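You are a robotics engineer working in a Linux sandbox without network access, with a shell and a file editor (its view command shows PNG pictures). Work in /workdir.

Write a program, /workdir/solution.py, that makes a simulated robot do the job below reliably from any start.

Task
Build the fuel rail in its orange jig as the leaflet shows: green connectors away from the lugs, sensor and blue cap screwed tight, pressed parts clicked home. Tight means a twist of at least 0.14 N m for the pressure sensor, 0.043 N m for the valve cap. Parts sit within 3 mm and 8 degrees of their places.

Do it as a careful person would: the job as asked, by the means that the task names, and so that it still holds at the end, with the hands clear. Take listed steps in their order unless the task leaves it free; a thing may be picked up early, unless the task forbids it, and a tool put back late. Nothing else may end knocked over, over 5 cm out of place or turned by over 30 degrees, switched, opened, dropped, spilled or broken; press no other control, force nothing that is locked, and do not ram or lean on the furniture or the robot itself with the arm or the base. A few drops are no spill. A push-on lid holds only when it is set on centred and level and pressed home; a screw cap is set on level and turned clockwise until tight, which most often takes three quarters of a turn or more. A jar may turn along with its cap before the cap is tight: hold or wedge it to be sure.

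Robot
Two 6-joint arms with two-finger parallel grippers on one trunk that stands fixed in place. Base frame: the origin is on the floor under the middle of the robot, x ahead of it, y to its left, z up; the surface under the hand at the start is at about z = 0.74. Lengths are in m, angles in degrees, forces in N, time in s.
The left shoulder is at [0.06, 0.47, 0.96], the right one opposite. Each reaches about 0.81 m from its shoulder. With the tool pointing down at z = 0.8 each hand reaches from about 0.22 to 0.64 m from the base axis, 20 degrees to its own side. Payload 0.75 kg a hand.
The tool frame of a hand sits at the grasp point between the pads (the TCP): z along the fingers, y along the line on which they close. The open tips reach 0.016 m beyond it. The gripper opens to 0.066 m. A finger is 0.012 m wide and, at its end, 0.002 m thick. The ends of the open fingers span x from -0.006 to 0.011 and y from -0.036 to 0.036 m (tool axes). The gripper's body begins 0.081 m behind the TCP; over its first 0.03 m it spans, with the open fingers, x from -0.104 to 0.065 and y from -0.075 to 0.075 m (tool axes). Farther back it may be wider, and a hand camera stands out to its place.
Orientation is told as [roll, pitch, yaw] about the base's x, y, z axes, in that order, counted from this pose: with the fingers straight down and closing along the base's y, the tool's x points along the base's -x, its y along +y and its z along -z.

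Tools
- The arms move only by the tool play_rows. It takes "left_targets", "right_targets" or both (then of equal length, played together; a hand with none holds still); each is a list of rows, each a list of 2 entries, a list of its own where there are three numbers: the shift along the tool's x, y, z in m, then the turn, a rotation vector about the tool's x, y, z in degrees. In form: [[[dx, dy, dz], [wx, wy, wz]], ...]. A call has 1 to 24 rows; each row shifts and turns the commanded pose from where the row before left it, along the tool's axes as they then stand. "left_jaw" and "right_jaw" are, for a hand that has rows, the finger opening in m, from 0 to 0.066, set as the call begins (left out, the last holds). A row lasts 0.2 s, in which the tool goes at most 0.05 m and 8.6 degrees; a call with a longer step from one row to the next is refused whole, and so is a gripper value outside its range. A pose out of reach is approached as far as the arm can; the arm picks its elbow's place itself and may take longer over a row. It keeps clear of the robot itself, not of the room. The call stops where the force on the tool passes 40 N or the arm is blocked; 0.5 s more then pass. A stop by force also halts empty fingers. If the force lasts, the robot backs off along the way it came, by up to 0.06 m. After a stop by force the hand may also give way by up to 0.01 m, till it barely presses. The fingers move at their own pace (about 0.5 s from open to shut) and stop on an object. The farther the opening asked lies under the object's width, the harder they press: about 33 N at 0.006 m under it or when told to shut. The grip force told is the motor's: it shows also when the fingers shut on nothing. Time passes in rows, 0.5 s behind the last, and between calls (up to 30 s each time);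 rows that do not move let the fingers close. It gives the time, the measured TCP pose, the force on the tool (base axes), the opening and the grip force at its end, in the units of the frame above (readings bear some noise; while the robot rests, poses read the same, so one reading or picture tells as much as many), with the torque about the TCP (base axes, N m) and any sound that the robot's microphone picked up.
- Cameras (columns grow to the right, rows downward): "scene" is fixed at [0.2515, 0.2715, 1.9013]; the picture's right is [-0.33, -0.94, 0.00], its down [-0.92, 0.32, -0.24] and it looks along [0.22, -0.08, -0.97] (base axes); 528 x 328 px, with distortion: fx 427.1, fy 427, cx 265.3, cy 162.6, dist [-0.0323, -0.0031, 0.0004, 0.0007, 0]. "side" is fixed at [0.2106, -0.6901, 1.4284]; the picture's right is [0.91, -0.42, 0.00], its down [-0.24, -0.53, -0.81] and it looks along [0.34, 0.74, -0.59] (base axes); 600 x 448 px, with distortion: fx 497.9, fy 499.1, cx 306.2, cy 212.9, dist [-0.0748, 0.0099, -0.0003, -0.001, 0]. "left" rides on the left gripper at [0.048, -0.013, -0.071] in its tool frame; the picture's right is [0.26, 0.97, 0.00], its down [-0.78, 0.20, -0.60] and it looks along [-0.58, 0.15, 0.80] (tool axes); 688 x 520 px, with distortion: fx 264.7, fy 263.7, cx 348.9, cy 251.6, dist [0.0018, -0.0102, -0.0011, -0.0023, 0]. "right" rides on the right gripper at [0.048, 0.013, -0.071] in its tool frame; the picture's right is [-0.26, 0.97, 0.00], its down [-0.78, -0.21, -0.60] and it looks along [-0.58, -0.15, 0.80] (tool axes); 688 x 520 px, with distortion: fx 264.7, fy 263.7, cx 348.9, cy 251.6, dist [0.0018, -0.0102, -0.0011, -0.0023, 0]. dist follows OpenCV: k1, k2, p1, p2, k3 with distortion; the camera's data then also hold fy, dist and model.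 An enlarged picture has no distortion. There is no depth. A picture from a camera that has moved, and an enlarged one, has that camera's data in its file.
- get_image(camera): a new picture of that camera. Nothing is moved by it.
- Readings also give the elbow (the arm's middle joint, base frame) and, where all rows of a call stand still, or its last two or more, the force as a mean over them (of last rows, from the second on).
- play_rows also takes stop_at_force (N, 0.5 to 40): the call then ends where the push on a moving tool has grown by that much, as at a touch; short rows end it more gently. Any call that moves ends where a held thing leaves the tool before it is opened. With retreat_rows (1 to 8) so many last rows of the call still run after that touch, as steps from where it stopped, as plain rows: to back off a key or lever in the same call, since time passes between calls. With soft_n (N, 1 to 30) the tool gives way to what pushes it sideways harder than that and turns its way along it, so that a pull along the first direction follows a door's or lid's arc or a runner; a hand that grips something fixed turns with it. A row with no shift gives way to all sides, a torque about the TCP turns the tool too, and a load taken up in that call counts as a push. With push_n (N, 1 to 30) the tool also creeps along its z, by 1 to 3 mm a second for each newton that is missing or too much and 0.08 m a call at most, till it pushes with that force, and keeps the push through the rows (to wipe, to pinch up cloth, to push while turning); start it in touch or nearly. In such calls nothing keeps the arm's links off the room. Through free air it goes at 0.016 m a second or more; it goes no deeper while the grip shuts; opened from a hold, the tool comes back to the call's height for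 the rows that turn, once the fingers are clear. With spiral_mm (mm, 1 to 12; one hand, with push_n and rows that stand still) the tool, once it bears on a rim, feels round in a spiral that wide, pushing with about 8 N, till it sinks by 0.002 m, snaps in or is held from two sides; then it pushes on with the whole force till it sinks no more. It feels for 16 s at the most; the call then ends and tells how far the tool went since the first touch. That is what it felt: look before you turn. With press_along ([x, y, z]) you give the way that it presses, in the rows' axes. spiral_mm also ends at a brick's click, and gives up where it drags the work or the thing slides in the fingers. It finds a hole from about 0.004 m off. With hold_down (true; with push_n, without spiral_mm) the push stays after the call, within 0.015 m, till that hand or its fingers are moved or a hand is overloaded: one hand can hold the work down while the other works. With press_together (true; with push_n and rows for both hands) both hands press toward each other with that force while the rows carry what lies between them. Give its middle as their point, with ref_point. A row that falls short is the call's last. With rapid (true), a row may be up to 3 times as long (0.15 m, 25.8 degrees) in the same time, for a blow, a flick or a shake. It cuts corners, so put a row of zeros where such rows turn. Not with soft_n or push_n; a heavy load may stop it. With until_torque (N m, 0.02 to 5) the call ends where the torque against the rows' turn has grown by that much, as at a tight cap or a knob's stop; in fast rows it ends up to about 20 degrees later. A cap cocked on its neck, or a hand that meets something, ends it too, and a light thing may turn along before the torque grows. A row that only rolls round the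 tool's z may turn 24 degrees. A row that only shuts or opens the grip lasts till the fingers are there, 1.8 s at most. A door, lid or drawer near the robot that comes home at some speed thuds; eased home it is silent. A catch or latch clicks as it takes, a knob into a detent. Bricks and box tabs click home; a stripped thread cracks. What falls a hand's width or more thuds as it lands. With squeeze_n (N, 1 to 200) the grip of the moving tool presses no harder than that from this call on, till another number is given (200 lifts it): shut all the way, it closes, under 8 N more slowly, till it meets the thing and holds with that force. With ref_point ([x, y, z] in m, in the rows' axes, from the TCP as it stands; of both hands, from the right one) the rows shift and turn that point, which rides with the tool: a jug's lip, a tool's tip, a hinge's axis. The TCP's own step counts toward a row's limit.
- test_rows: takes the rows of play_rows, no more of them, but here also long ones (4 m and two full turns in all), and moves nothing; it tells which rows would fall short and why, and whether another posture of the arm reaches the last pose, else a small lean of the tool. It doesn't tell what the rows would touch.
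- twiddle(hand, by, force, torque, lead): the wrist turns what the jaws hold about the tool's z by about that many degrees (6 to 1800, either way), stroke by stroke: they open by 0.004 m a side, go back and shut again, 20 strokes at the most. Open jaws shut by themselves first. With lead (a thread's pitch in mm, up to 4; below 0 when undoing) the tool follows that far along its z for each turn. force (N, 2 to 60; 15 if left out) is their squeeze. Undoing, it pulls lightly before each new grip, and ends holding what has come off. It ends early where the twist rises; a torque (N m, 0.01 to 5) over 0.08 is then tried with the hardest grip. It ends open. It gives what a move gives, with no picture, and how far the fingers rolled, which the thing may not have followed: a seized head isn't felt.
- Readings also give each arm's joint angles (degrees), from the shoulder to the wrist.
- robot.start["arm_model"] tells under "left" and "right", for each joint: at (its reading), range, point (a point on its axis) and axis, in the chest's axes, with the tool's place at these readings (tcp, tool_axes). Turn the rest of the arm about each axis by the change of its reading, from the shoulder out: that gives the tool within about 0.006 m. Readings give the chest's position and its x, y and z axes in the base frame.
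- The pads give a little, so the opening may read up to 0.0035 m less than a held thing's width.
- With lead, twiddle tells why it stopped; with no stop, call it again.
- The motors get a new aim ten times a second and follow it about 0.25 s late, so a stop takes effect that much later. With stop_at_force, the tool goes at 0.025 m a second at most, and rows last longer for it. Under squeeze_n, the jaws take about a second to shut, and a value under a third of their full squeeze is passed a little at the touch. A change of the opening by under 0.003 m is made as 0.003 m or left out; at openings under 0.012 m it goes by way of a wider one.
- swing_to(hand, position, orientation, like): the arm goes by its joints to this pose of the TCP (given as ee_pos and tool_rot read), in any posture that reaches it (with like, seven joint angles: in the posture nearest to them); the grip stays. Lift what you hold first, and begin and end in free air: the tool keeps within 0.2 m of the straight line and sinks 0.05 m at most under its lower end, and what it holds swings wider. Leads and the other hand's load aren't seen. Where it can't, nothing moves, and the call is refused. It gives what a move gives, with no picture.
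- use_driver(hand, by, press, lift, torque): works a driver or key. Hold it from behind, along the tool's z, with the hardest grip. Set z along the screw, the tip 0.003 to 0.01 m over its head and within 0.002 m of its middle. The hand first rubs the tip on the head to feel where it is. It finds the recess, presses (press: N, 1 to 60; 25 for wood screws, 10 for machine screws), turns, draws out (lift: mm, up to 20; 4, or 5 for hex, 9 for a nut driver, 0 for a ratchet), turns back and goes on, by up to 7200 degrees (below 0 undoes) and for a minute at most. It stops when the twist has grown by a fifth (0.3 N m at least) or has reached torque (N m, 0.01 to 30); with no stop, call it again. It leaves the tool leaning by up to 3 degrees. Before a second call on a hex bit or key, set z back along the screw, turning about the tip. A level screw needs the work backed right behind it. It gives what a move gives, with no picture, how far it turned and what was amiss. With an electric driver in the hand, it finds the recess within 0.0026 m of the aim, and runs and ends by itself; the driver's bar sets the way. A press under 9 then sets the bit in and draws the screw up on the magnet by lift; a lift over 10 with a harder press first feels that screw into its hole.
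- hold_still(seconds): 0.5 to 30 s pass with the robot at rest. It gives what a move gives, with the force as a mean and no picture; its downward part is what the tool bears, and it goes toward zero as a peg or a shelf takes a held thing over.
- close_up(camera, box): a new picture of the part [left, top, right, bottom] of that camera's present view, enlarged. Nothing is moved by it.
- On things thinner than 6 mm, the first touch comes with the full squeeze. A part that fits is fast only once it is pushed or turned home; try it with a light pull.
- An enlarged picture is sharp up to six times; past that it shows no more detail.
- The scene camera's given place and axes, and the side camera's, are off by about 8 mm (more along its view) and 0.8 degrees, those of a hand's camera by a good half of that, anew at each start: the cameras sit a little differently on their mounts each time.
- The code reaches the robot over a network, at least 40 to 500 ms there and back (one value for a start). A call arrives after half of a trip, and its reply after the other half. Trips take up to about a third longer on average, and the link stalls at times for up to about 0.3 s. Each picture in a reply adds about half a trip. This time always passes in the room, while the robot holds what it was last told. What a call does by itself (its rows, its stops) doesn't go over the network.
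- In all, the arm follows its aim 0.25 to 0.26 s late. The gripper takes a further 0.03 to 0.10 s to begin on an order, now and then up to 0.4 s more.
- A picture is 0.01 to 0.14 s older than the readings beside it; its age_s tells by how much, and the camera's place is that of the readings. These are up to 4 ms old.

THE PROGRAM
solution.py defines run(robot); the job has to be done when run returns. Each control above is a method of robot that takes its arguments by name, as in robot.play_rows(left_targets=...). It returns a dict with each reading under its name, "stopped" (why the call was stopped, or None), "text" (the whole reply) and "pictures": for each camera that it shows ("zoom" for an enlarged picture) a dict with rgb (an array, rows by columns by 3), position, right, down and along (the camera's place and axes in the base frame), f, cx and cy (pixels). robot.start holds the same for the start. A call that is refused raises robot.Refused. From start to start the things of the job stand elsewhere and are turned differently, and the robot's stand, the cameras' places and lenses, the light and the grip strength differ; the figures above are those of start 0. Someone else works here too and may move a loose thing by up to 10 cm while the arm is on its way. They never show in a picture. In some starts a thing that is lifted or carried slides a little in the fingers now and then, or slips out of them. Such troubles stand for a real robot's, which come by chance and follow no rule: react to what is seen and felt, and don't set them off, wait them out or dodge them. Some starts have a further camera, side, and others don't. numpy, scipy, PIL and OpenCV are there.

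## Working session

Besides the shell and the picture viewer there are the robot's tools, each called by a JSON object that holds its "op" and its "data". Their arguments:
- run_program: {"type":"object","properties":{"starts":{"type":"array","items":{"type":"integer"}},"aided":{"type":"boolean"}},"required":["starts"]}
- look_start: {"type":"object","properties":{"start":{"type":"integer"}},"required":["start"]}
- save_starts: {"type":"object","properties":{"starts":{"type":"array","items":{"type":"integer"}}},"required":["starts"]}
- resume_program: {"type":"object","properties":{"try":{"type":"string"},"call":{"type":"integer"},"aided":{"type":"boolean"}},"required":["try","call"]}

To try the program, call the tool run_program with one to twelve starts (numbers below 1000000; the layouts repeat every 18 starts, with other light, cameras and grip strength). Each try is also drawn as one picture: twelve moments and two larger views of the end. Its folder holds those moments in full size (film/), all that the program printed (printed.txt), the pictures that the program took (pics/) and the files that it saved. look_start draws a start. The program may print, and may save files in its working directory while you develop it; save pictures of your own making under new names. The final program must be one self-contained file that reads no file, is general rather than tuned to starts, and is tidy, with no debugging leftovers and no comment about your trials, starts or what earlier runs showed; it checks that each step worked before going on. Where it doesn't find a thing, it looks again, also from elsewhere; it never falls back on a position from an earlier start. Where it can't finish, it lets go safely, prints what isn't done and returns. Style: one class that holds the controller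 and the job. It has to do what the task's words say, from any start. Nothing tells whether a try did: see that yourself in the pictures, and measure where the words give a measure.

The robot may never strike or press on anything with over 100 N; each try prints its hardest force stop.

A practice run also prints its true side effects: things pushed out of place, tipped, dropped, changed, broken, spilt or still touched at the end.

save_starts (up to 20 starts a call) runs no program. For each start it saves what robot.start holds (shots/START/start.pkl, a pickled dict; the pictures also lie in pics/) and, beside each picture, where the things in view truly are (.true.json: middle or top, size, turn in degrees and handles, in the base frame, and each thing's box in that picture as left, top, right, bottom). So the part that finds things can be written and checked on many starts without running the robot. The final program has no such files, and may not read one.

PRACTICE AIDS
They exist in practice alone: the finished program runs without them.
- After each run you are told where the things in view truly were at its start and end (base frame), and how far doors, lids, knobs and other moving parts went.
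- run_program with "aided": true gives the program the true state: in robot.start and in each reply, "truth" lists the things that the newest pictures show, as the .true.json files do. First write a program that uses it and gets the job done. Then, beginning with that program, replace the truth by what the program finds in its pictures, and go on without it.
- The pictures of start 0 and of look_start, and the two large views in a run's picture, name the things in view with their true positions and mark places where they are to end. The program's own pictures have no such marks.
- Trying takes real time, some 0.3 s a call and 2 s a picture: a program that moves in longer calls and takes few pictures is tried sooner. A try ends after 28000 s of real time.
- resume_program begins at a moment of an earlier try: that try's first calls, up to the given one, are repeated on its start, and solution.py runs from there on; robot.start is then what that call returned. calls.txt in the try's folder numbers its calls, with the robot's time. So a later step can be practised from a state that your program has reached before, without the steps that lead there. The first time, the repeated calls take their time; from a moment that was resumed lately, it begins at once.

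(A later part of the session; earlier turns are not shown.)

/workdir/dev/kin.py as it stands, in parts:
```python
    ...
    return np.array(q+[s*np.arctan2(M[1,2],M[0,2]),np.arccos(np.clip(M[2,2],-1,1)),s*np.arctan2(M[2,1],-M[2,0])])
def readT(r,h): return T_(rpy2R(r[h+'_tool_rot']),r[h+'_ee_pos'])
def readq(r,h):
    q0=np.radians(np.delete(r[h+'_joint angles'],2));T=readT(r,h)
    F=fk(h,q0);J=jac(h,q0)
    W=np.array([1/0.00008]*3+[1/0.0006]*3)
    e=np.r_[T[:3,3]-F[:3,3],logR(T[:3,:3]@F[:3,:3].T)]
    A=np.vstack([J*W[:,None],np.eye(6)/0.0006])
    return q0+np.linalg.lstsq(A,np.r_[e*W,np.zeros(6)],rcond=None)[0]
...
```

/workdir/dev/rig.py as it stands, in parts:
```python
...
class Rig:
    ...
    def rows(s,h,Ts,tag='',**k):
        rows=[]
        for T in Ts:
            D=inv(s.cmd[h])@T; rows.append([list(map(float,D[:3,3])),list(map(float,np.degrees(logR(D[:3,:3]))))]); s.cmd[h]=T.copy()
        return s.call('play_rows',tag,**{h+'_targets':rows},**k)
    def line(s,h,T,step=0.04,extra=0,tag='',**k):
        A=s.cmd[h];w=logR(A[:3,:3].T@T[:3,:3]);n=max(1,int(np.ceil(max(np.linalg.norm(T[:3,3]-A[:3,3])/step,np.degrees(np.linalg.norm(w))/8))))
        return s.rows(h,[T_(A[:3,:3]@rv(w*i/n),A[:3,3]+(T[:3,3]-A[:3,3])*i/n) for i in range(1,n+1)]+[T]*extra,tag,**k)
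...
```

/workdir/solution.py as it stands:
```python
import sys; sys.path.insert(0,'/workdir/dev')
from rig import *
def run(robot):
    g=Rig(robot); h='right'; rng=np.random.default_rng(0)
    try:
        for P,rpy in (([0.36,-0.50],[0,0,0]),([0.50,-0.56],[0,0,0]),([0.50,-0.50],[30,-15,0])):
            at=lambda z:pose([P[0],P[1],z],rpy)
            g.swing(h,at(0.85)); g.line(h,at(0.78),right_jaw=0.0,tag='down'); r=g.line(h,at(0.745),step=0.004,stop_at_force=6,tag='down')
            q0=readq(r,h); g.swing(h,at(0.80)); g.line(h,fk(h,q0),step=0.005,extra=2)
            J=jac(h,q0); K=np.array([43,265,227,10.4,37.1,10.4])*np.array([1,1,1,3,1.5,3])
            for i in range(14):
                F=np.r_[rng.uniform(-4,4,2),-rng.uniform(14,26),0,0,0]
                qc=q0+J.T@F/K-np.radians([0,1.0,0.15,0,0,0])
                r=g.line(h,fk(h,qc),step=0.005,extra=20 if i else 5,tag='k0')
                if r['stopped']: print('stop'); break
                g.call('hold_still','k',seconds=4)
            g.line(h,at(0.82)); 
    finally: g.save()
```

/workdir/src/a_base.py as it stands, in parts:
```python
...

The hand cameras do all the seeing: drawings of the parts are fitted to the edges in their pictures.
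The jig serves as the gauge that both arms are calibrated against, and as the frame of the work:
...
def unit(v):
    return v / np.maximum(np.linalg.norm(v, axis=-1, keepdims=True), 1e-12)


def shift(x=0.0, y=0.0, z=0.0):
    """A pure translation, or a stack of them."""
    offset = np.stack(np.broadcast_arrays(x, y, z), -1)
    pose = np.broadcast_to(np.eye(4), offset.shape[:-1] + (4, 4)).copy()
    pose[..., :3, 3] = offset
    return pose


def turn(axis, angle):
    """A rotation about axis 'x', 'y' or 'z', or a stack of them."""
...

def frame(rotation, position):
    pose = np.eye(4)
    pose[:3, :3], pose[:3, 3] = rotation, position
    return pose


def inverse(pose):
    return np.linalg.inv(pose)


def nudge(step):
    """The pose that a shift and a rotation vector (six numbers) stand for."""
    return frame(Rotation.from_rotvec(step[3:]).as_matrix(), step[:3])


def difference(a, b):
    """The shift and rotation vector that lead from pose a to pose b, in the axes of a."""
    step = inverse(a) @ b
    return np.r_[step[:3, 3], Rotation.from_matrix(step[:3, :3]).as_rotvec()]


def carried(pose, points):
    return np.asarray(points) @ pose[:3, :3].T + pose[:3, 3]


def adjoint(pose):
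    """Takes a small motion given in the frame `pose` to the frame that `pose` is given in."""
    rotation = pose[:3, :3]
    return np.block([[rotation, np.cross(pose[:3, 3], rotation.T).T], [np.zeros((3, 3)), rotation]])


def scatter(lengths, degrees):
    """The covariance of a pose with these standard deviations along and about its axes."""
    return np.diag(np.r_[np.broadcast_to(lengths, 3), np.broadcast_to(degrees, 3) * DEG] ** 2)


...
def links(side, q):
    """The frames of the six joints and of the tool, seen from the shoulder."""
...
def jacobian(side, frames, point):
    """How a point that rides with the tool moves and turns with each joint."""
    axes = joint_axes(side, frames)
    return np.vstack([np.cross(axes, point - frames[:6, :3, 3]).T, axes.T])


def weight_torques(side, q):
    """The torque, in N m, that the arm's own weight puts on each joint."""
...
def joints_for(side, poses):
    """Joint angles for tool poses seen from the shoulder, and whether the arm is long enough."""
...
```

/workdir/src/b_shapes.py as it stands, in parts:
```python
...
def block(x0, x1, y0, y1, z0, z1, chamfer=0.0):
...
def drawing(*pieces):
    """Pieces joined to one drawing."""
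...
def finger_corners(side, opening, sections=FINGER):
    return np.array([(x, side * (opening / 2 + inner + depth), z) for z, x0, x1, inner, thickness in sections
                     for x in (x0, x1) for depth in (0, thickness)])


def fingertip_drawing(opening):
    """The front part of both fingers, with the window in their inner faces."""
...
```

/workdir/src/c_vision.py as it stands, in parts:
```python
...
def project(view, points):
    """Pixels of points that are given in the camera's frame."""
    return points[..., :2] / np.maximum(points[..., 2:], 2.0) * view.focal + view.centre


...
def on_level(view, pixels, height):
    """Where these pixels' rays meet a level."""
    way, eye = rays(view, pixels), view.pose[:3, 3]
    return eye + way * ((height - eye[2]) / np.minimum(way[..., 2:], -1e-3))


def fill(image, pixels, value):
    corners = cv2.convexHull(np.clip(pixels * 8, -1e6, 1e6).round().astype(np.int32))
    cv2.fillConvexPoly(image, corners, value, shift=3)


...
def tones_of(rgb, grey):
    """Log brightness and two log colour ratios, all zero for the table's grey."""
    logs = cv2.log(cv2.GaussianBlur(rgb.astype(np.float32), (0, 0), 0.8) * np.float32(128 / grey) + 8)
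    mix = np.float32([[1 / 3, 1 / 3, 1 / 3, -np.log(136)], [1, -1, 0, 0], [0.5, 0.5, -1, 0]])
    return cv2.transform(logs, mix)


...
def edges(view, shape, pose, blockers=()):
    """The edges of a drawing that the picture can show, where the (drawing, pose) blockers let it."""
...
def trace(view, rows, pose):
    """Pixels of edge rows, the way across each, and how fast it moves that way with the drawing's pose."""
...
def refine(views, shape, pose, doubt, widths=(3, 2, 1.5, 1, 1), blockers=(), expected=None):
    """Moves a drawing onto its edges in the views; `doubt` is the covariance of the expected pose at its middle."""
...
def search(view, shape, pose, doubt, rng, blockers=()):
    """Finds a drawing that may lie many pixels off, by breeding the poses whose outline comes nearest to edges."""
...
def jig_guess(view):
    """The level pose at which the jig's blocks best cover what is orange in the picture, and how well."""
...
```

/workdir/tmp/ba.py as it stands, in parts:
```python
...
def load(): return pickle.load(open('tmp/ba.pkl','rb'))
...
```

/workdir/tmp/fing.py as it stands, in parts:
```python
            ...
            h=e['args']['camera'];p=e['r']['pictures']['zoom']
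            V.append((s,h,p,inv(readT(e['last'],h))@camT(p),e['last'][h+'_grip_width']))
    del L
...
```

```bash
cd /workdir && df -h . | tail -1 && head -c 600 runs/008_start0/calls.txt && ls runs/008_start0 && cat > src/d_control.py <<'EOF'


# ---------------------------------------------------------------- controller and job

PICTURE = np.array([688.0, 520.0])
MAP_CORNER, MAP_SIZE = np.array([-1000, -700]), (1500, 2000)
ARM_DOUBT = np.r_[60, 60, 8, np.array([0.5, 0.5, 4, 2, 1, 1, 4, 3, 4]) * DEG, 0.5, 0.4, 0.7, np.array([0.3] * 3) * DEG]
POSE_NOISE = scatter(0.3, 0.08)
SAG = np.array([0, 0.217, 0.07, 1.0, 0.6, 1.0]) * DEG
FRICTION = np.array([0.17, 0.8, 0.42, 0.25, 0.25, 0.25]) * DEG
OPEN = 66.0


class FuelRailJob:
    """Calibrates both arms on the jig, finds the parts and builds them in, in the leaflet's order."""

    def __init__(self, robot):
        self.robot, self.reading = robot, robot.start
        self.rng = np.random.default_rng(0)
        self.base = shift(z=-TABLE_HEIGHT)
        self.fixed, self.parts, self.barred = [], [], np.zeros(MAP_SIZE, np.uint8)
        self.maps = {}
        self.arms = [self.new_arm(name, side) for name, side in SIDES.items()]

    # ------------------------------------------------------------ readings and calibration

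    def new_arm(self, name, side):
        shoulder = shift(*np.round(np.array(self.reading['chest position']) * 1000) + [60, -470 * side, 0])
        arm = Record(name=name, side=side, shoulder=shoulder, errors=np.zeros(18), doubt=np.diag(ARM_DOUBT ** 2),
                     sightings=[], bias=np.zeros((2, 6)), grey=np.full(3, 128.0), held=None, jaw=OPEN)
        self.read(arm)
        arm.command = arm.told
        arm.camera = arm.told_camera = inverse(shoulder @ links(side, arm.q)[-1]) @ \
            self.camera_pose(self.reading['pictures'][name])
        return arm

    @staticmethod
    def camera_pose(picture):
        axes = Rotation.from_matrix(np.c_[picture['right'], picture['down'], picture['along']]).as_matrix()
        return frame(axes, np.array(picture['position']) * 1000)

    def read(self, arm):
        """Takes the newest readings; the tool's pose is told more finely than the joints, so both are used."""
        name = arm.name
        rotation = Rotation.from_euler('xyz', self.reading[name + '_tool_rot'], degrees=True).as_matrix()
        arm.told = frame(rotation @ FINGERS_DOWN, np.array(self.reading[name + '_ee_pos']) * 1000)
        q = np.delete(self.reading[name + '_joint angles'], 2) * DEG
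        frames = arm.shoulder @ links(arm.side, q)
        weights = np.repeat([0.0075, 1], 3)
        slopes = adjoint(frame(frames[-1, :3, :3].T, 0)) @ jacobian(arm.side, frames, frames[-1, :3, 3])
        arm.q = q + np.linalg.lstsq(np.vstack([slopes * weights[:, None], np.eye(6)]),
                                    np.r_[difference(frames[-1], arm.told) * weights, np.zeros(6)], rcond=None)[0]
        arm.opening = self.reading[name + '_grip_width'] * 1000

    def call(self, control, **arguments):
        self.reading = getattr(self.robot, control)(**arguments)
        for arm in self.arms:
            self.read(arm)
        return self.reading

    def frames(self, arm, q):
        """The true frames of the joints and the tool at these joint readings."""
        frames = self.base @ arm.shoulder @ nudge(arm.errors[:6]) @ links(arm.side, q + arm.errors[6:12])
        frames[-1] = frames[-1] @ nudge(arm.errors[12:])
        return frames

    def pose(self, arm, q=None):
        return self.frames(arm, arm.q if q is None else q)[-1]

    def joints(self, arm, poses):
        """The joint readings that truly bring the tool to these poses, and whether the arm can take them."""
        root = self.base @ arm.shoulder @ nudge(arm.errors[:6])
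        q, reached = joints_for(arm.side, inverse(root) @ poses @ inverse(nudge(arm.errors[12:])))
        q = q - arm.errors[6:12]
        return q, reached & ((q > JOINT_LIMITS[0]) & (q < JOINT_LIMITS[1])).all(-1)

    def camera_slopes(self, arm, q):
        """The camera's pose, and how it changes with each of the arm's errors."""
        frames = self.frames(arm, q)
        camera = frames[-1] @ arm.camera
        slopes = np.c_[adjoint(inverse(camera) @ self.base @ arm.shoulder @ nudge(arm.errors[:6])),
                       adjoint(frame(camera[:3, :3].T, 0)) @ jacobian(arm.side, frames, camera[:3, 3]),
                       adjoint(inverse(arm.camera))]
        return camera, slopes

    def calibrate(self, arm, rounds):
        """Fits the arm's errors to all its sightings of the jig, trusting those less that stand out."""
        for _ in range(rounds):
            normal, pull = np.diag(ARM_DOUBT ** -2.0), -arm.errors / ARM_DOUBT ** 2
            for sighting in arm.sightings:
                camera, slopes = self.camera_slopes(arm, sighting.q)
                miss = difference(camera, sighting.camera)
                weight = sighting.weight / (1 + (rounds == 1) * miss @ sighting.weight @ miss / 30)
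                normal += slopes.T @ weight @ slopes
                pull += slopes.T @ weight @ miss
            arm.doubt = np.linalg.inv(normal)
            arm.errors = arm.errors + arm.doubt @ pull

    # ------------------------------------------------------------ pictures

    def picture(self, arm, points=None, zoom=1.0):
        """A view from the arm's camera, enlarged round some points of the world as far as they stay in it."""
        lens = self.lenses[arm.name]
        middle = PICTURE / 2
        if points is not None:
            pixels = project(lens, carried(inverse(self.pose(arm) @ arm.camera), np.reshape(points, (-1, 3))))
            middle = (pixels.min(0) + pixels.max(0)) / 2
            zoom = np.clip((PICTURE / (np.ptp(pixels, axis=0) + 1)).min(), 1, zoom)
        corner = np.clip(middle - PICTURE / zoom / 2, 0, PICTURE - PICTURE / zoom)
        box = np.r_[corner, corner + PICTURE / zoom].round().tolist()
        return self.view_of(arm, self.robot.close_up(camera=arm.name, box=box)['pictures']['zoom'])

    def view_of(self, arm, shot):
        tool = inverse(arm.shoulder) @ self.camera_pose(shot) @ inverse(arm.told_camera)
        view = Record(arm=arm, q=joints_for(arm.side, tool)[0], opening=arm.opening, focal=shot['f'],
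                      centre=np.array([shot['cx'], shot['cy']]), masked=np.ones(shot['rgb'].shape[:2], np.uint8))
        view.pose = self.pose(arm, view.q) @ arm.camera
        view.masked[4:-4, 4:-4] = 0
        for side in (1, -1):
            for k in range(len(FINGER) - 1):
                corners = carried(inverse(arm.camera), finger_corners(side, arm.opening, FINGER[k:k + 2]))
                fill(view.masked, project(view, corners), 1)
        view.masked = cv2.dilate(view.masked, np.ones((7, 7), np.uint8))
        pixels = np.argwhere(view.masked[::12, ::12] == 0) * 12
        spots = on_level(view, pixels[:, ::-1], 0.0)
        on_table = (self.heights(spots, 20) == 0) & self.on_bench(spots)
        if on_table.sum() > 150:
            arm.grey = np.median(shot['rgb'][tuple(pixels[on_table].T)], axis=0) + 1.0
        view.tones = tones_of(shot['rgb'], arm.grey)
        return view

    def on_bench(self, points):
        x, y, _ = np.moveaxis(carried(inverse(self.base), points), -1, 0)
        return (x > 200) & (x < 820) & (abs(y) < 730)

    def find_camera(self, arm):
        """Finds where the camera sits on its hand from the fingers' edges at three openings."""
        shots = []
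        for opening in (OPEN, 45.0, 24.0):
            self.grip(arm, opening)
            view = self.picture(arm, carried(self.pose(arm), (0, 0, 5)), 2.2)
            view.masked[4:-4, 4:-4] = 0
            shots.append((view, fingertip_drawing(arm.opening)))
        doubt, best = scatter(3.5, 0.5), None
        to_camera = adjoint(inverse(arm.told_camera))
        for view, fingers in shots[:2] * 2:
            view.pose = arm.told_camera
            at_middle = adjoint(shift(*-fingers.middle) @ arm.told_camera)
            pose = search(view, fingers, np.eye(4), at_middle @ doubt @ at_middle.T, self.rng)
            fits = []
            for other, drawn in shots:
                other.pose = arm.told_camera
                at_middle = adjoint(shift(*-drawn.middle) @ arm.told_camera)
                fits.append(refine([other], drawn, pose, at_middle @ scatter(3.5, 0.3) @ at_middle.T,
                                   (5, 3, 2, 1.5, 1.2), expected=np.eye(4)))
            score = np.mean([fit.score for fit in fits])
            if best is None or score > best.score:
                evidence = sum(fit.evidence for fit in fits) + to_camera.T @ np.linalg.inv(doubt) @ to_camera * 1e-3
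                step = np.linalg.solve(evidence, sum(fit.evidence @ difference(pose, fit.pose) for fit in fits))
                best = Record(score=score, pose=pose @ nudge(step))
            if best.score > 0.7:
                break
        arm.camera = inverse(best.pose) @ arm.told_camera
        return best.score

    def sight_jig(self, view, doubt=None):
        """Looks for the jig in a view; where it is found, the view's pose and the arm's calibration are mended."""
        arm = view.arm
        view.pose, slopes = self.camera_slopes(arm, view.q)
        to_middle = adjoint(shift(*-FIXTURE.middle) @ view.pose)
        if doubt is None:
            doubt = to_middle @ (slopes @ arm.doubt @ slopes.T + 4 * POSE_NOISE) @ to_middle.T
        blockers = self.blockers()
        for attempt in range(3):
            start = np.eye(4)
            if attempt or np.trace(doubt[:3, :3]) > 3:
                start = search(view, FIXTURE, start, doubt * (1 + attempt), self.rng, blockers)
            fit = refine([view], FIXTURE, start, doubt * 9, (2, 1.5, 1, 1, 0.8), blockers, np.eye(4))
            if fit.count < 60:
                break
            if fit.score > 0.66:
                view.pose = inverse(fit.pose) @ view.pose
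                to_camera = adjoint(view.pose)
                doubt = np.linalg.inv(to_camera.T @ fit.evidence @ to_camera + np.linalg.inv(scatter(50, 10)))
                arm.sightings.append(Record(q=view.q, camera=view.pose, weight=np.linalg.inv(doubt + POSE_NOISE)))
                self.calibrate(arm, 3 if len(arm.sightings) < 5 else 1)
                return True
        return False

    # ------------------------------------------------------------ room to move

    def blockers(self, but=None):
        return [(part.drawing, part.pose) for part in self.parts if part is not but and part.pose is not None]

    def heights(self, points, margin, but=None):
        """The height of the highest thing within a margin of each point."""
        things = self.fixed + self.blockers(but)
        state = b''.join(pose.round(1).tobytes() for _, pose in things)
        if state not in self.maps:
            heights = self.barred.copy()
            hulls = [carried(pose, hull) for shape, pose in things for hull in shape.hulls]
            for hull in sorted(hulls, key=lambda corners: corners[:, 2].max()):
                fill(heights, hull[:, :2] - MAP_CORNER, int(np.clip(hull[:, 2].max().round(), 0, 255)))
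            self.maps = dict(list(self.maps.items())[-1:] + [(state, {0: heights})])
        maps = self.maps[state]
        if margin not in maps:
            maps[margin] = cv2.dilate(maps[0], np.ones((2 * margin + 1,) * 2, np.uint8))
        cells = np.clip((points[..., :2] - MAP_CORNER).round().astype(int), 0, np.array(MAP_SIZE[::-1]) - 1)
        return maps[margin][cells[..., 1], cells[..., 0]]

    def headroom(self, poses, points, margin, but=None):
        """How high the lowest of some points that ride with the tool stays over what lies under it."""
        spots = points @ np.swapaxes(poses[..., :3, :3], -1, -2) + poses[..., None, :3, 3]
        heights = self.heights(spots, margin, but)
        return (spots[..., 2] - np.where(heights == 255, 330, heights)).min(-1)

    @staticmethod
    def fingers(opening):
        return np.vstack([(FINGER_SKIN + [0, opening / 2, 0]) * [1, side, 1] for side in (1, -1)])

    def riders(self, arm):
        """Points on the hand and on what it holds."""
        points = [self.fingers(max(arm.jaw, arm.opening))[::3], HAND_SKIN[::2]]
        if arm.held:
            points.append(carried(arm.held.in_hand, arm.held.drawing.corners))
        return np.vstack(points)

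    # ------------------------------------------------------------ motion

    def lag(self, arm, q, way):
        """How far the joints stay off their aim after moving one way (1, -1) or while they rest (0)."""
        sag = SAG * weight_torques(arm.side, q)
        return sag - way * (FRICTION + [0, 0.3, 0, 0, 0, 0] * abs(sag)) + arm.bias[0] + way * arm.bias[1]

    def send(self, arm, aims, **options):
        """Plays joint aims as rows; tells whether they ran through."""
        poses, last = [], arm.command
        for aim in aims:
            pose = arm.shoulder @ links(arm.side, aim)[-1]
            step = difference(last, pose)
            count = int(max(np.linalg.norm(step[:3]) / 49, np.linalg.norm(step[3:]) / (8.5 * DEG))) + 1
            poses += [last @ nudge(step * (k + 1) / count) for k in range(count)]
            last = pose
        self.heard = ''
        for batch in np.array_split(poses, (len(poses) + 23) // 24):
            steps = [difference(a, b) for a, b in zip([arm.command, *batch], batch)]
            rows = [[(step[:3] / 1000).tolist(), (step[3:] / DEG).tolist()] for step in steps]
            reply = self.call('play_rows', **{arm.name + '_targets': rows, arm.name + '_jaw': arm.jaw / 1000},
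                              **options)
            self.heard += reply['text']
            arm.command = arm.told if reply['stopped'] else batch[-1]
            if reply['stopped']:
                return False
        return True

    def drive(self, arm, path, exact=False):
        """Takes the joints along a path, leading each by its friction, and leaves them where they don't creep."""
        aims, last, way = [], arm.q, np.zeros(6)
        for q in path:
            way = np.clip(way + (q - last) / (0.03 * DEG), -1, 1)
            aims.append(q - self.lag(arm, q, way))
            last = q
        moved = abs(last - arm.q) > 0.25 * DEG
        arrived = self.send(arm, aims + aims[-1:] * (2 if exact else 1) + [last - self.lag(arm, last, 0)])
        if arrived and exact:
            miss = np.clip(arm.q - last, -0.4 * DEG, 0.4 * DEG) * moved
            arm.bias += 0.2 * np.array([miss, miss * way])
        return arrived

    def straight(self, arm, start, goal, step):
        """The joint path along a straight line of the tool."""
        way = difference(start, goal)
        count = int(max(np.linalg.norm(way[:3]) / step, np.linalg.norm(way[3:]) / (min(step / 4, 7) * DEG))) + 1
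        return list(self.joints(arm, np.array([start @ nudge(way * (k + 1) / count) for k in range(count)]))[0])

    def move(self, arm, goal, step=20.0, exact=False):
        return self.drive(arm, self.straight(arm, self.pose(arm), goal, step), exact)

    def travel(self, arm, goal, exact=False):
        """Goes up, across as low as is safe, and down to a pose."""
        start, riders = self.pose(arm), self.riders(arm)
        for level in np.arange(min(start[2, 3], goal[2, 3]), 450, 20):
            tops = [shift(z=max(level - pose[2, 3], 0)) @ pose for pose in (start, goal)]
            a, b = self.joints(arm, np.array(tops))[0]
            probes = np.array([self.pose(arm, a + (b - a) * t) for t in np.linspace(0, 1, 16)])
            steps = np.array([difference(u, v) for u, v in zip(probes, probes[1:])])
            length = np.linalg.norm(steps[:, :3], axis=1).sum()
            if self.headroom(probes, riders, 20).min() > min(25, 8 + length / 8):
                break
        count = int(max(length / 42, np.linalg.norm(steps[:, 3:], axis=1).sum() / (7.8 * DEG))) + 1
        path = self.straight(arm, start, tops[0], 35) if tops[0][2, 3] > start[2, 3] else []
        path += [a + (b - a) * t for t in (np.arange(count) + 1) / count]
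        if tops[1][2, 3] > goal[2, 3]:
            path += self.straight(arm, tops[1], goal, 30)
        before = path[-2] if len(path) > 1 else arm.q
        return self.drive(arm, path[:-1] + [0.75 * path[-1] + 0.25 * before, path[-1]], exact)

    def grip(self, arm, opening, **options):
        arm.jaw = opening
        still = [[[0, 0, 0], [0, 0, 0]]]
        self.call('play_rows', **{arm.name + '_targets': still, arm.name + '_jaw': opening / 1000}, **options)

    def park(self, arm):
        pose = self.base @ frame(FINGERS_DOWN, (250, -600 * arm.side, TABLE_HEIGHT + 270))
        if np.linalg.norm(self.pose(arm)[:3, 3] - pose[:3, 3]) > 40:
            self.travel(arm, pose)

    def facing(self, arm, point, distance, turns):
        """Tool poses, turned as given, from which the camera sees a point just past the fingertips."""
        poses = np.array(turns)
        poses[..., :3, 3] = point - poses[..., :3, :3] @ (arm.camera[:3, 3] + distance * unit(np.array([-0.12, 0, 1])))
        return poses
EOF
cat > src/e_setup.py <<'EOF'

    # ------------------------------------------------------------ getting ready

    def find_jig(self, arm):
        """Looks along the bench for the jig, and makes its frame that of the work."""
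        for x, y, yaw in ((450, 0, 0), (450, 150, 0), (400, -100, 30), (520, 100, -30), (350, 300, 0)):
            turned_hand = self.base @ turn('z', yaw * DEG) @ turn('y', -8 * DEG) @ frame(FINGERS_DOWN, 0)
            spot = carried(self.base, (x, -y * arm.side, TABLE_HEIGHT))
            pose = self.facing(arm, spot, 330, turned_hand)
            self.travel(arm, pose)
            view = self.picture(arm)
            guess = jig_guess(view)
            if guess.score < 0.2:
                continue
            before, self.base = self.base, inverse(guess.pose) @ self.base
            if not self.fixed:
                if self.sight_jig(view, scatter((12, 12, 10), (3, 3, 2.5))):
                    self.fixed = [(FIXTURE, np.eye(4))]
                    return True
            else:
                view.pose = inverse(guess.pose) @ view.pose
                found = self.sight_jig(view, scatter((12, 12, 10), (3, 3, 2.5)))
                if found:
                    self.base = before
                    self.calibrate(arm, 4)
                    return True
            self.base = before
        return False

    def study_jig(self, arm, count):
        """Looks at the jig from the poses that teach most about the arm's errors."""
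        for _ in range(2 * count):
            if len(arm.sightings) >= count:
                break
            yaw, heading = self.rng.uniform(-np.pi, np.pi, (2, 300))
            turns = turn('z', heading) @ turn('x', self.rng.uniform(0, 45, 300) * DEG) @ turn('z', yaw)
            spots = np.c_[self.rng.uniform(-230, 230, 300), np.zeros((300, 2))]
            poses = self.facing(arm, spots, 230, turns @ frame(FINGERS_DOWN, 0))
            q, reached = self.joints(arm, poses)
            reached &= (self.headroom(poses, self.riders(arm), 40) > 60) & (abs(q[:, 3]) < 100 * DEG)
            gains = []
            for option in q[reached][:50]:
                slopes = self.camera_slopes(arm, option)[1]
                gain = np.linalg.slogdet(slopes @ arm.doubt @ slopes.T + POSE_NOISE)[1]
                gains.append(gain - 0.5 * abs(option - arm.q).max())
            self.travel(arm, poses[reached][np.argmax(gains)])
            self.sight_jig(self.picture(arm))

    def get_ready(self):
        self.lenses = {name: Record(focal=shot['f'], centre=np.array([shot['cx'], shot['cy']]))
                       for name, shot in self.reading['pictures'].items()}
        self.park(self.arms[1])
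        for arm in self.arms:
            self.travel(arm, self.base @ frame(FINGERS_DOWN, (330, -330 * arm.side, TABLE_HEIGHT + 230)))
            self.find_camera(arm)
            self.grip(arm, OPEN)
            if not self.find_jig(arm):
                return False
            behind = carried(self.base, block(inverse(self.base)[0, 3] + 170, 1300, -900, 900, 0, 1))
            fill(self.barred, behind[:, :2] - MAP_CORNER, 255)
            self.maps = {}
            self.study_jig(arm, 8)
            self.park(arm)
        return True
EOF
cat > build.py <<'EOF'
import glob,sys
text=''.join(open(f).read() for f in sorted(glob.glob('/workdir/src/*.py')))
open('/workdir/dev/job.py','w').write(text)
if len(sys.argv)>1:
    extra=''.join(open(f).read() for f in sys.argv[1:] if f!='-')
    open('/workdir/solution.py','w').write(text+extra)
EOF
cat > dev/harness.py <<'EOF'


# ---------------------------------------------------------------- development harness
import pickle, time, os, traceback, sys
np.set_printoptions(precision=2, suppress=True, linewidth=200)
cv2.setNumThreads(1)
LOG = open('log.txt', 'a')


def note(*a):
    print(*a, file=LOG, flush=True)


class Tap:
    def __init__(self, robot):
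        self.inner, self.start, self.Refused, self.n = robot, robot.start, robot.Refused, 0
        self.file = open('tape.pkl', 'wb')
        self.truth = robot.start.get('truth')
        self.clock = 0
        pickle.dump(('start', {}, robot.start), self.file)

    def __getattr__(self, name):
        def go(**k):
            r = getattr(self.inner, name)(**k)
            self.n += 1
            self.clock = r.get('clock', self.clock)
            self.truth = r.get('truth', self.truth)
            slim = dict(r)
            slim['pictures'] = {c: {**p, 'rgb': cv2.imencode('.png', p['rgb'], [cv2.IMWRITE_PNG_COMPRESSION, 1])[1]} for c, p in (r.get('pictures') or {}).items()}
            pickle.dump((name, k, slim), self.file)
            self.file.flush()
            odd = [l for l in r['text'].split('\n') if not l.startswith(('left_', 'right_', 'chest', 'clock', 'stops so far'))]
            if name != 'close_up' and odd:
                note('   #%d %s:' % (self.n, name), ' | '.join(odd)[:400])
            return r
        return go


def overlay(view, things, name, gain=1.0):
    t = view.tones
    l = t[..., 0] + np.log(136)
    b = l - 2 * t[..., 2] / 3
    g = l + t[..., 2] / 3 - t[..., 1] / 2
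    im = np.clip((np.exp(np.dstack([b, g, g + t[..., 1]])) - 8) * gain, 0, 255).astype(np.uint8).copy()
    cv2.drawContours(im, cv2.findContours(view.masked.copy(), cv2.RETR_LIST, cv2.CHAIN_APPROX_NONE)[0], -1, (255, 0, 255), 1)
    for shape, pose in things:
        rows = edges(view, shape, pose)
        if len(rows):
            px, across, _ = trace(view, rows, pose)
            for p, a in zip(px, across[:, ::-1] * [1.5, -1.5]):
                cv2.line(im, tuple(((p - a) * 16).astype(int)), tuple(((p + a) * 16).astype(int)), (255, 255, 0), 1, cv2.LINE_AA, 4)
    if name:
        cv2.imwrite(name, im)
    return im


class Dev(FuelRailJob):
    def __init__(self, robot):
        super().__init__(robot if hasattr(robot, 'n') else Tap(robot))

    def say(self, *a):
        note('#%d t=%.0f cpu=%.0f' % (self.robot.n, self.robot.clock, time.process_time()), *a)

    def checkpoint(self, tag=''):
        state = {k: v for k, v in self.__dict__.items() if k not in ('robot', 'maps', 'barred', 'reading')}
        state['barred'] = cv2.imencode('.png', self.barred)[1]
        pickle.dump(state, open('state%04d.pkl' % self.robot.n, 'wb'))
        self.say('checkpoint', tag)

    @classmethod
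    def restore(cls, robot, path):
        self = cls.__new__(cls)
        self.__dict__.update(pickle.load(open(path, 'rb')))
        self.robot, self.maps, self.reading = robot if hasattr(robot, 'n') else Tap(robot), {}, robot.start
        self.robot.n = int(path[-8:-4])
        self.barred = cv2.imdecode(self.barred, 0)
        return self

    def find_camera(self, arm):
        s = super().find_camera(arm)
        d = difference(arm.told_camera, arm.camera)
        self.say('camera', arm.name, '%.2f' % s, arm.camera[:3, 3] - arm.told_camera[:3, 3], d[3:] / DEG)
        return s

    def sight_jig(self, view, doubt=None):
        before = self.pose(view.arm, view.q) @ view.arm.camera
        ok = super().sight_jig(view, doubt)
        d = difference(before @ inverse(view.arm.camera), view.pose @ inverse(view.arm.camera))
        self.say('jig', view.arm.name, ok, d[:3], d[3:] / DEG)
        return ok
EOF
cat > dev/exp1.py <<'EOF'


def run(robot):
    job = Dev(robot)
    job.get_ready()
    job.checkpoint()
    data = []
    for arm in job.arms:
        job.say(arm.name, arm.errors[:3], arm.errors[3:12] / DEG, arm.errors[12:15], arm.errors[15:] / DEG)
        n = 0
        while n < 7:
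            rng = job.rng
            T = shift(rng.uniform(-300, 300), rng.uniform(-100, 60), 90) @ turn('z', rng.uniform(-3, 3)) @ turn('y', rng.choice([0, 0, 20, 45]) * DEG) @ frame(FINGERS_DOWN, 0)
            if not job.joints(arm, T)[1]:
                continue
            n += 1
            for k, P in enumerate([T, shift(*rng.normal(size=2), -10) @ T, shift(z=-10) @ T, shift(z=-10) @ T, shift(z=-18) @ T, shift(z=10) @ T]):
                q0, bias = arm.q, arm.bias.copy()
                job.travel(arm, P, exact=True) if k == 0 else job.move(arm, P, 6, exact=True)
                q = job.joints(arm, P)[0]
                data.append((arm.side, k, q0, q, arm.q, bias))
                job.say(k, job.pose(arm)[:3, 3] - P[:3, 3], (q - q0) / DEG, (arm.q - q) / DEG)
        job.say('bias', arm.bias / DEG)
        job.park(arm)
    pickle.dump(data, open('prec.pkl', 'wb'))
EOF
python3 build.py dev/harness.py dev/exp1.py && cat > tmp/t1.py <<'EOF'
import sys,pickle,time,os
os.chdir('/workdir/tmp');sys.path.insert(0,'/workdir')
exec(open('/workdir/solution.py').read())
for s in (0,3,8,12):
    L=pickle.load(open(f'/workdir/runs/006_start{s}/log.pkl','rb'))
    class R:
        start=pickle.load(open(f'/workdir/shots/{s}/start.pkl','rb'));Refused=Exception;n=0;clock=0
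    job=Dev(R());job.lenses={name: Record(focal=shot['f'], centre=np.array([shot['cx'], shot['cy']])) for name, shot in job.reading['pictures'].items()}
    for arm in job.arms:
        E=[e for e in L if e['tag']=='finger' and e['name']=='close_up' and e['args']['camera']==arm.name][:3]
        def pic(arm,*a):
            e=E.pop(0);job.reading=e['last'];job.read(arm);return job.view_of(arm,e['r']['pictures']['zoom'])
        job.picture=pic;job.grip=lambda *a:0
        t=time.time();sc=job.find_camera(arm);C=pickle.load(open('fing3.pkl','rb'))[1][s,arm.name]
        print(s,arm.name,sc,time.time()-t,arm.camera[:3,3],C[:3,3]*1000-[1.2,0,2.5],difference(arm.told_camera,arm.camera)[3:]/DEG)
        for e in [e for e in L if e['tag']=='cal' and e['name']=='get_image' and e['args']['camera']==arm.name][:7]:
            p=dict(e['r']['pictures'][arm.name]);K=np.array([[p['f'],0,p['cx']],[0,p['fy'],p['cy']],[0,0,1]]);K2=K.copy();K2[1,1]=p['f']
            p['rgb']=cv2.undistort(p['rgb'],K,np.array(p['dist']),None,K2);job.reading=e['last'];job.read(arm)
            v=job.view_of(arm,p);t=time.time()
            if not arm.sightings:
                g=jig_guess(v);before=job.base;job.base=inverse(g.pose)@job.base;ok=job.sight_jig(v,scatter((12, 12, 10), (3, 3, 2.5)));print('  guess',g.score,g.pose[:2,3],ok,time.time()-t)
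                if job.fixed or not ok: job.base=before
                if ok: job.fixed=[(FIXTURE,np.eye(4))];job.calibrate(arm,4)
            else: print('  ',job.sight_jig(v),'%.2f'%(time.time()-t),end='')
        print()
overlay(v,job.fixed,'a.png',1.3)
EOF
rm -f tmp/log.txt; python3 tmp/t1.py; tail -16 tmp/log.txt
```

```text
/dev/vda        252G  2.1G   80G   3% /
1 2.6 s swing_to
2 4.4 s play_rows
3 7.0 s play_rows
4 8.3 s swing_to
5 11.4 s play_rows
6 13.4 s play_rows
7 18.3 s hold_still
8 24.0 s play_rows
9 28.9 s hold_still
10 34.4 s play_rows
11 39.3 s hold_still
12 44.6 s play_rows
13 49.5 s hold_still
14 55.1 s play_rows
15 60.0 s hold_still
16 65.7 s play_rows
17 70.6 s hold_still
18 76.1 s play_rows
19 81.0 s hold_still
20 86.3 s play_rows
21 91.2 s hold_still
22 96.5 s play_rows
23 101.3 s hold_still
24 106.8 s play_rows
25 111.7 s hold_still
26 117.0 s play_rows
27 121.9 s hold_still
28 127.0 s play_rows
29 131.8 s hold_still
30 137.3 s play_calls.txt
film
film.png
log.pkl
pics
printed.txt
solution.py
0 left 0.854872102263205 0.3120608329772949 [ 42.41 -11.25 -72.11] [ 42.43 -11.29 -71.54] [ 0.25 -0.05 -0.29]
  guess 0.6074804067611694 [504.96  97.93] True 0.29853391647338867
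   True 0.12   True 0.18   True 0.14   True 0.12   True 0.03   True 0.09
0 right 0.8507227562308177 0.20997071266174316 [ 48.58  17.35 -76.34] [ 48.45  17.29 -75.75] [-0.18 -0.07  0.02]
  guess 0.29348161816596985 [ 1.15 -6.4 ] True 0.2569437026977539
   True 0.14   True 0.10   True 0.10   True 0.11   True 0.10   True 0.10
3 left 0.8589705727151108 0.26650571823120117 [ 48.75  -9.88 -73.83] [ 48.68  -9.88 -73.21] [ 0.04 -0.01  0.24]
  guess 0.2524520754814148 [ 476.69 -130.88] True 0.2932567596435547
   True 0.11   True 0.10   True 0.02   True 0.02   True 0.11   True 0.10
3 right 0.8559361609126296 0.1895899772644043 [ 49.82  15.84 -81.51] [ 49.79  15.72 -80.82] [ 0.18 -0.23  0.08]
  guess 0.4624651372432709 [ 25.   -23.48] True 0.2711353302001953
   True 0.12   True 0.12   True 0.12   True 0.14   True 0.12   True 0.02
8 left 0.8574776066117545 0.1940772533416748 [ 48.48  -6.88 -73.97] [ 48.4   -7.07 -73.41] [ 0.13 -0.35  0.3 ]
  guess 0.5498597621917725 [472.7   61.15] True 0.3057253360748291
   True 0.12   True 0.11   True 0.12   True 0.10   True 0.02   True 0.02
8 right 0.8524852495358427 0.1916513442993164 [ 45.08  10.28 -76.57] [ 45.14  10.38 -75.97] [ 0.27 -0.01 -0.08]
  guess 0.6106935739517212 [-72.48   2.92] False 0.3883380889892578
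  guess 0.47069984674453735 [ 10.14 -18.61] True 0.25151777267456055
   True 0.12   True 0.09   True 0.13   True 0.09   True 0.02
12 left 0.8591929935057827 0.19448089599609375 [ 48.12 -14.84 -67.56] [ 48.   -14.88 -67.01] [ 0.18 -0.13  0.11]
  guess 0.1690385490655899 [576.55 202.92] False 0.469984769821167
  guess 0.3653552532196045 [448.69 -99.3 ] True 0.293487548828125
   True 0.13   True 0.12   True 0.12   True 0.02   True 0.13
12 right 0.8496859880224935 0.213792085647583 [ 44.51  10.56 -70.73] [ 44.5   10.58 -70.12] [ 0.3  -0.1   0.11]
  guess 0.7002532482147217 [ 8.15 22.49] True 0.3104970455169678
   True 0.11   True 0.12   True 0.12   True 0.03   True 0.01   True 0.02
#0 t=0 cpu=13 camera left 0.86 [ 0.64 -2.16  3.93] [ 0.18 -0.13  0.11]
#0 t=0 cpu=14 jig left False [ 0. -0.  0.] [-0.  0.  0.]
#0 t=0 cpu=14 jig left True [ 2.57 -0.19  5.42] [-1.02 -1.85 -0.62]
#0 t=0 cpu=15 jig left True [ 3.78 -4.51 -0.32] [ 0.78 -0.41  0.27]
#0 t=0 cpu=15 jig left True [ 1.65 -1.09 -2.06] [ 0.21 -0.   -0.3 ]
#0 t=0 cpu=15 jig left True [-2.13 -0.88  0.28] [ 0.06 -0.28 -0.27]
#0 t=0 cpu=15 jig left True [0.41 0.28 0.37] [-0.12  0.13  0.03]
#0 t=0 cpu=15 jig left True [ 0.22 -0.56 -0.22] [-0.05  0.   -0.  ]
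#0 t=0 cpu=16 camera right 0.85 [-3.25 -1.95  0.02] [ 0.3  -0.1   0.11]
#0 t=0 cpu=16 jig right True [14.78 17.01  4.27] [ 4.11 -6.72  0.73]
#0 t=0 cpu=16 jig right True [-7.25  2.48  1.63] [ 0.3  -1.33 -0.33]
#0 t=0 cpu=17 jig right True [-0.82 -0.84  0.44] [ 0.21 -0.43 -0.12]
#0 t=0 cpu=17 jig right True [-0.26  0.95  0.52] [-0.06 -0.25 -0.07]
#0 t=0 cpu=17 jig right True [ 0.36 -0.16  0.38] [-0.09  0.1   0.04]
#0 t=0 cpu=17 jig right True [-0.32  0.26 -0.31] [ 0.01 -0.01  0.08]
#0 t=0 cpu=17 jig right True [-0.34  0.29  0.19] [ 0.04  0.03 -0.  ]
```

{"op": "run_program", "data": {"starts": [0,3], "aided": true}}

```text
start 0: the program crashed; ended at 13 s after 8 calls; force stops 0; side effects: none; picture: runs/009_start0/film.png
truly, at the start (base frame, m): fuel rail middle [0.651, 0.078, 0.769], turned -92.0 degrees; cushion ring middle [0.419, 0.633, 0.745], turned -69.0 degrees; nozzle cap middle [0.299, 0.193, 0.749], turned 174.0 degrees; cushion ring middle [0.304, 0.501, 0.745], turned -59.0 degrees; nozzle cap middle [0.716, 0.389, 0.749], turned -104.0 degrees; cushion ring middle [0.407, 0.381, 0.745], turned 162.0 degrees; nozzle cap middle [0.467, 0.475, 0.749], turned -146.0 degrees; cushion ring middle [0.358, 0.268, 0.745], turned 109.0 degrees; nozzle cap middle [0.678, 0.458, 0.749], turned 116.0 degrees; fuel injector middle [0.4, 0.186, 0.748], turned 147.0 degrees; fuel injector middle [0.495, 0.054, 0.756], turned 116.0 degrees; fuel injector middle [0.597, 0.461, 0.748], turned 35.0 degrees; fuel injector middle [0.419, 0.126, 0.748], turned -84.0 degrees; pressure sensor middle [0.621, -0.342, 0.752], turned -95.0 degrees; pulse damper middle [0.577, 0.14, 0.756], turned -104.0 degrees; mounting bush middle [0.612, -0.294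, 0.749], turned -178.0 degrees
truly, at the end (base frame, m): fuel rail middle [0.651, 0.078, 0.769], turned -92.0 degrees; cushion ring middle [0.419, 0.633, 0.745], turned -69.0 degrees; nozzle cap middle [0.299, 0.193, 0.749], turned 174.0 degrees; cushion ring middle [0.304, 0.501, 0.745], turned -59.0 degrees; nozzle cap middle [0.716, 0.389, 0.749], turned -104.0 degrees; cushion ring middle [0.407, 0.381, 0.745], turned 162.0 degrees; nozzle cap middle [0.467, 0.475, 0.749], turned -146.0 degrees; cushion ring middle [0.358, 0.268, 0.745], turned 109.0 degrees; nozzle cap middle [0.678, 0.458, 0.749], turned 116.0 degrees; fuel injector middle [0.4, 0.186, 0.748], turned 147.0 degrees; fuel injector middle [0.495, 0.054, 0.756], turned 116.0 degrees; fuel injector middle [0.597, 0.461, 0.748], turned 35.0 degrees; fuel injector middle [0.419, 0.126, 0.748], turned -84.0 degrees; pressure sensor middle [0.621, -0.342, 0.752], turned -95.0 degrees; pulse damper middle [0.577, 0.14, 0.756], turned -104.0 degrees; mounting bush middle [0.612, -0.294, 0.749], turned -178.0 degrees
Traceback (most recent call last):
  File "solution.py", line 1066, in run
    job.get_ready()
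    ~~~~~~~~~~~~~^^
  File "solution.py", line 962, in get_ready
    self.find_camera(arm)
    ~~~~~~~~~~~~~~~~^^^^^
  File "solution.py", line 1053, in find_camera
    self.say('camera', arm.name, '%.2f' % s, arm.camera[:3, 3] - arm.told_camera[:3, 3], d[3:] / DEG)
    ~~~~~~~~^^^^^^^^^^^^^^^^^^^^^^^^^^^^^^^^^^^^^^^^^^^^^^^^^^^^^^^^^^^^^^^^^^^^^^^^^^^^^^^^^^^^^^^^^
  File "solution.py", line 1033, in say
    note('#%d t=%.0f cpu=%.0f' % (self.robot.n, self.robot.clock, time.process_time()), *a)
         ~~~~~~~~~~~~~~~~~~~~~~^~~~~~~~~~~~~~~~~~~~~~~~~~~~~~~~~~~~~~~~~~~~~~~~~~~~~~~
TypeError: %d format: a real number is required, not function

start 3: the program crashed; ended at 10 s after 8 calls; force stops 0; side effects: none; picture: runs/009_start3/film.png
truly, at the start (base frame, m): fuel rail middle [0.6, -0.099, 0.769], turned -94.0 degrees; cushion ring middle [0.288, 0.002, 0.745], turned -7.0 degrees; nozzle cap middle [0.495, 0.335, 0.749], turned 33.0 degrees; cushion ring middle [0.606, 0.286, 0.745], turned 96.0 degrees; nozzle cap middle [0.672, 0.248, 0.749], turned -31.0 degrees; cushion ring middle [0.339, 0.253, 0.745], turned 99.0 degrees; nozzle cap middle [0.273, 0.199, 0.749], turned 138.0 degrees; cushion ring middle [0.515, 0.184, 0.745], turned 116.0 degrees; nozzle cap middle [0.428, 0.228, 0.749], turned 83.0 degrees; fuel injector middle [0.648, 0.18, 0.752], turned 78.0 degrees; fuel injector middle [0.437, -0.097, 0.756], turned -75.0 degrees; fuel injector middle [0.433, 0.084, 0.751], turned 7.0 degrees; fuel injector middle [0.719, 0.274, 0.748], turned 103.0 degrees; pressure sensor middle [0.513, -0.614, 0.752], turned 62.0 degrees; pulse damper middle [0.358, -0.392, 0.756], turned -144.0 degrees; mounting bush middle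 [0.553, -0.268, 0.749], turned 151.0 degrees
truly, at the end (base frame, m): fuel rail middle [0.6, -0.099, 0.769], turned -94.0 degrees; cushion ring middle [0.288, 0.002, 0.745], turned -7.0 degrees; nozzle cap middle [0.495, 0.335, 0.749], turned 33.0 degrees; cushion ring middle [0.606, 0.286, 0.745], turned 96.0 degrees; nozzle cap middle [0.672, 0.248, 0.749], turned -31.0 degrees; cushion ring middle [0.339, 0.253, 0.745], turned 99.0 degrees; nozzle cap middle [0.273, 0.199, 0.749], turned 138.0 degrees; cushion ring middle [0.515, 0.184, 0.745], turned 116.0 degrees; nozzle cap middle [0.428, 0.228, 0.749], turned 83.0 degrees; fuel injector middle [0.648, 0.18, 0.752], turned 78.0 degrees; fuel injector middle [0.437, -0.097, 0.756], turned -75.0 degrees; fuel injector middle [0.433, 0.084, 0.751], turned 7.0 degrees; fuel injector middle [0.719, 0.274, 0.748], turned 103.0 degrees; pressure sensor middle [0.513, -0.614, 0.752], turned 62.0 degrees; pulse damper middle [0.358, -0.392, 0.756], turned -144.0 degrees; mounting bush middle [0.553, -0.268, 0.749], turned 151.0 degrees
Traceback (most recent call last):
  File "solution.py", line 1066, in run
    job.get_ready()
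    ~~~~~~~~~~~~~^^
  File "solution.py", line 962, in get_ready
    self.find_camera(arm)
    ~~~~~~~~~~~~~~~~^^^^^
  File "solution.py", line 1053, in find_camera
    self.say('camera', arm.name, '%.2f' % s, arm.camera[:3, 3] - arm.told_camera[:3, 3], d[3:] / DEG)
    ~~~~~~~~^^^^^^^^^^^^^^^^^^^^^^^^^^^^^^^^^^^^^^^^^^^^^^^^^^^^^^^^^^^^^^^^^^^^^^^^^^^^^^^^^^^^^^^^^
  File "solution.py", line 1033, in say
    note('#%d t=%.0f cpu=%.0f' % (self.robot.n, self.robot.clock, time.process_time()), *a)
         ~~~~~~~~~~~~~~~~~~~~~~^~~~~~~~~~~~~~~~~~~~~~~~~~~~~~~~~~~~~~~~~~~~~~~~~~~~~~~
TypeError: %d format: a real number is required, not function
```

```bash
cd /workdir && sed -i "s/robot if hasattr(robot, 'n') else Tap(robot)/robot if type(robot).__name__ != 'Robot' else Tap(robot)/" dev/harness.py && cat >> dev/harness.py <<'EOF'


def run(robot):
    try:
        trial(robot)
    except Exception:
        note(traceback.format_exc())
        print('EXCEPTION', traceback.format_exc()[-300:])
EOF
sed -i 's/^def run(robot)/def trial(robot)/' dev/exp1.py && python3 build.py dev/harness.py dev/exp1.py
```

```text
(no output)
```

{"op": "run_program", "data": {"starts": [0], "aided": true}}

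```text
start 0: the program ran to its end; ended at 366 s after 150 calls; force stops 0; side effects: none; picture: runs/010_start0/film.png
truly, at the start (base frame, m): fuel rail middle [0.651, 0.078, 0.769], turned -92.0 degrees; cushion ring middle [0.419, 0.633, 0.745], turned -69.0 degrees; nozzle cap middle [0.299, 0.193, 0.749], turned 174.0 degrees; cushion ring middle [0.304, 0.501, 0.745], turned -59.0 degrees; nozzle cap middle [0.716, 0.389, 0.749], turned -104.0 degrees; cushion ring middle [0.407, 0.381, 0.745], turned 162.0 degrees; nozzle cap middle [0.467, 0.475, 0.749], turned -146.0 degrees; cushion ring middle [0.358, 0.268, 0.745], turned 109.0 degrees; nozzle cap middle [0.678, 0.458, 0.749], turned 116.0 degrees; fuel injector middle [0.4, 0.186, 0.748], turned 147.0 degrees; fuel injector middle [0.495, 0.054, 0.756], turned 116.0 degrees; fuel injector middle [0.597, 0.461, 0.748], turned 35.0 degrees; fuel injector middle [0.419, 0.126, 0.748], turned -84.0 degrees; pressure sensor middle [0.621, -0.342, 0.752], turned -95.0 degrees; pulse damper middle [0.577, 0.14, 0.756], turned -104.0 degrees; mounting bush middle [0.612, -0.294, 0.749], turned -178.0 degrees
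truly, at the end (base frame, m): fuel rail middle [0.651, 0.078, 0.769], turned -92.0 degrees; cushion ring middle [0.419, 0.633, 0.745], turned -69.0 degrees; nozzle cap middle [0.299, 0.193, 0.749], turned 174.0 degrees; cushion ring middle [0.304, 0.501, 0.745], turned -59.0 degrees; nozzle cap middle [0.716, 0.389, 0.749], turned -104.0 degrees; cushion ring middle [0.407, 0.381, 0.745], turned 162.0 degrees; nozzle cap middle [0.467, 0.475, 0.749], turned -146.0 degrees; cushion ring middle [0.358, 0.268, 0.745], turned 109.0 degrees; nozzle cap middle [0.678, 0.458, 0.749], turned 116.0 degrees; fuel injector middle [0.4, 0.186, 0.748], turned 147.0 degrees; fuel injector middle [0.495, 0.054, 0.756], turned 116.0 degrees; fuel injector middle [0.597, 0.461, 0.748], turned 35.0 degrees; fuel injector middle [0.419, 0.126, 0.748], turned -84.0 degrees; pressure sensor middle [0.621, -0.342, 0.752], turned -95.0 degrees; pulse damper middle [0.577, 0.14, 0.756], turned -104.0 degrees; mounting bush middle [0.612, -0.294, 0.749], turned -178.0 degrees
```

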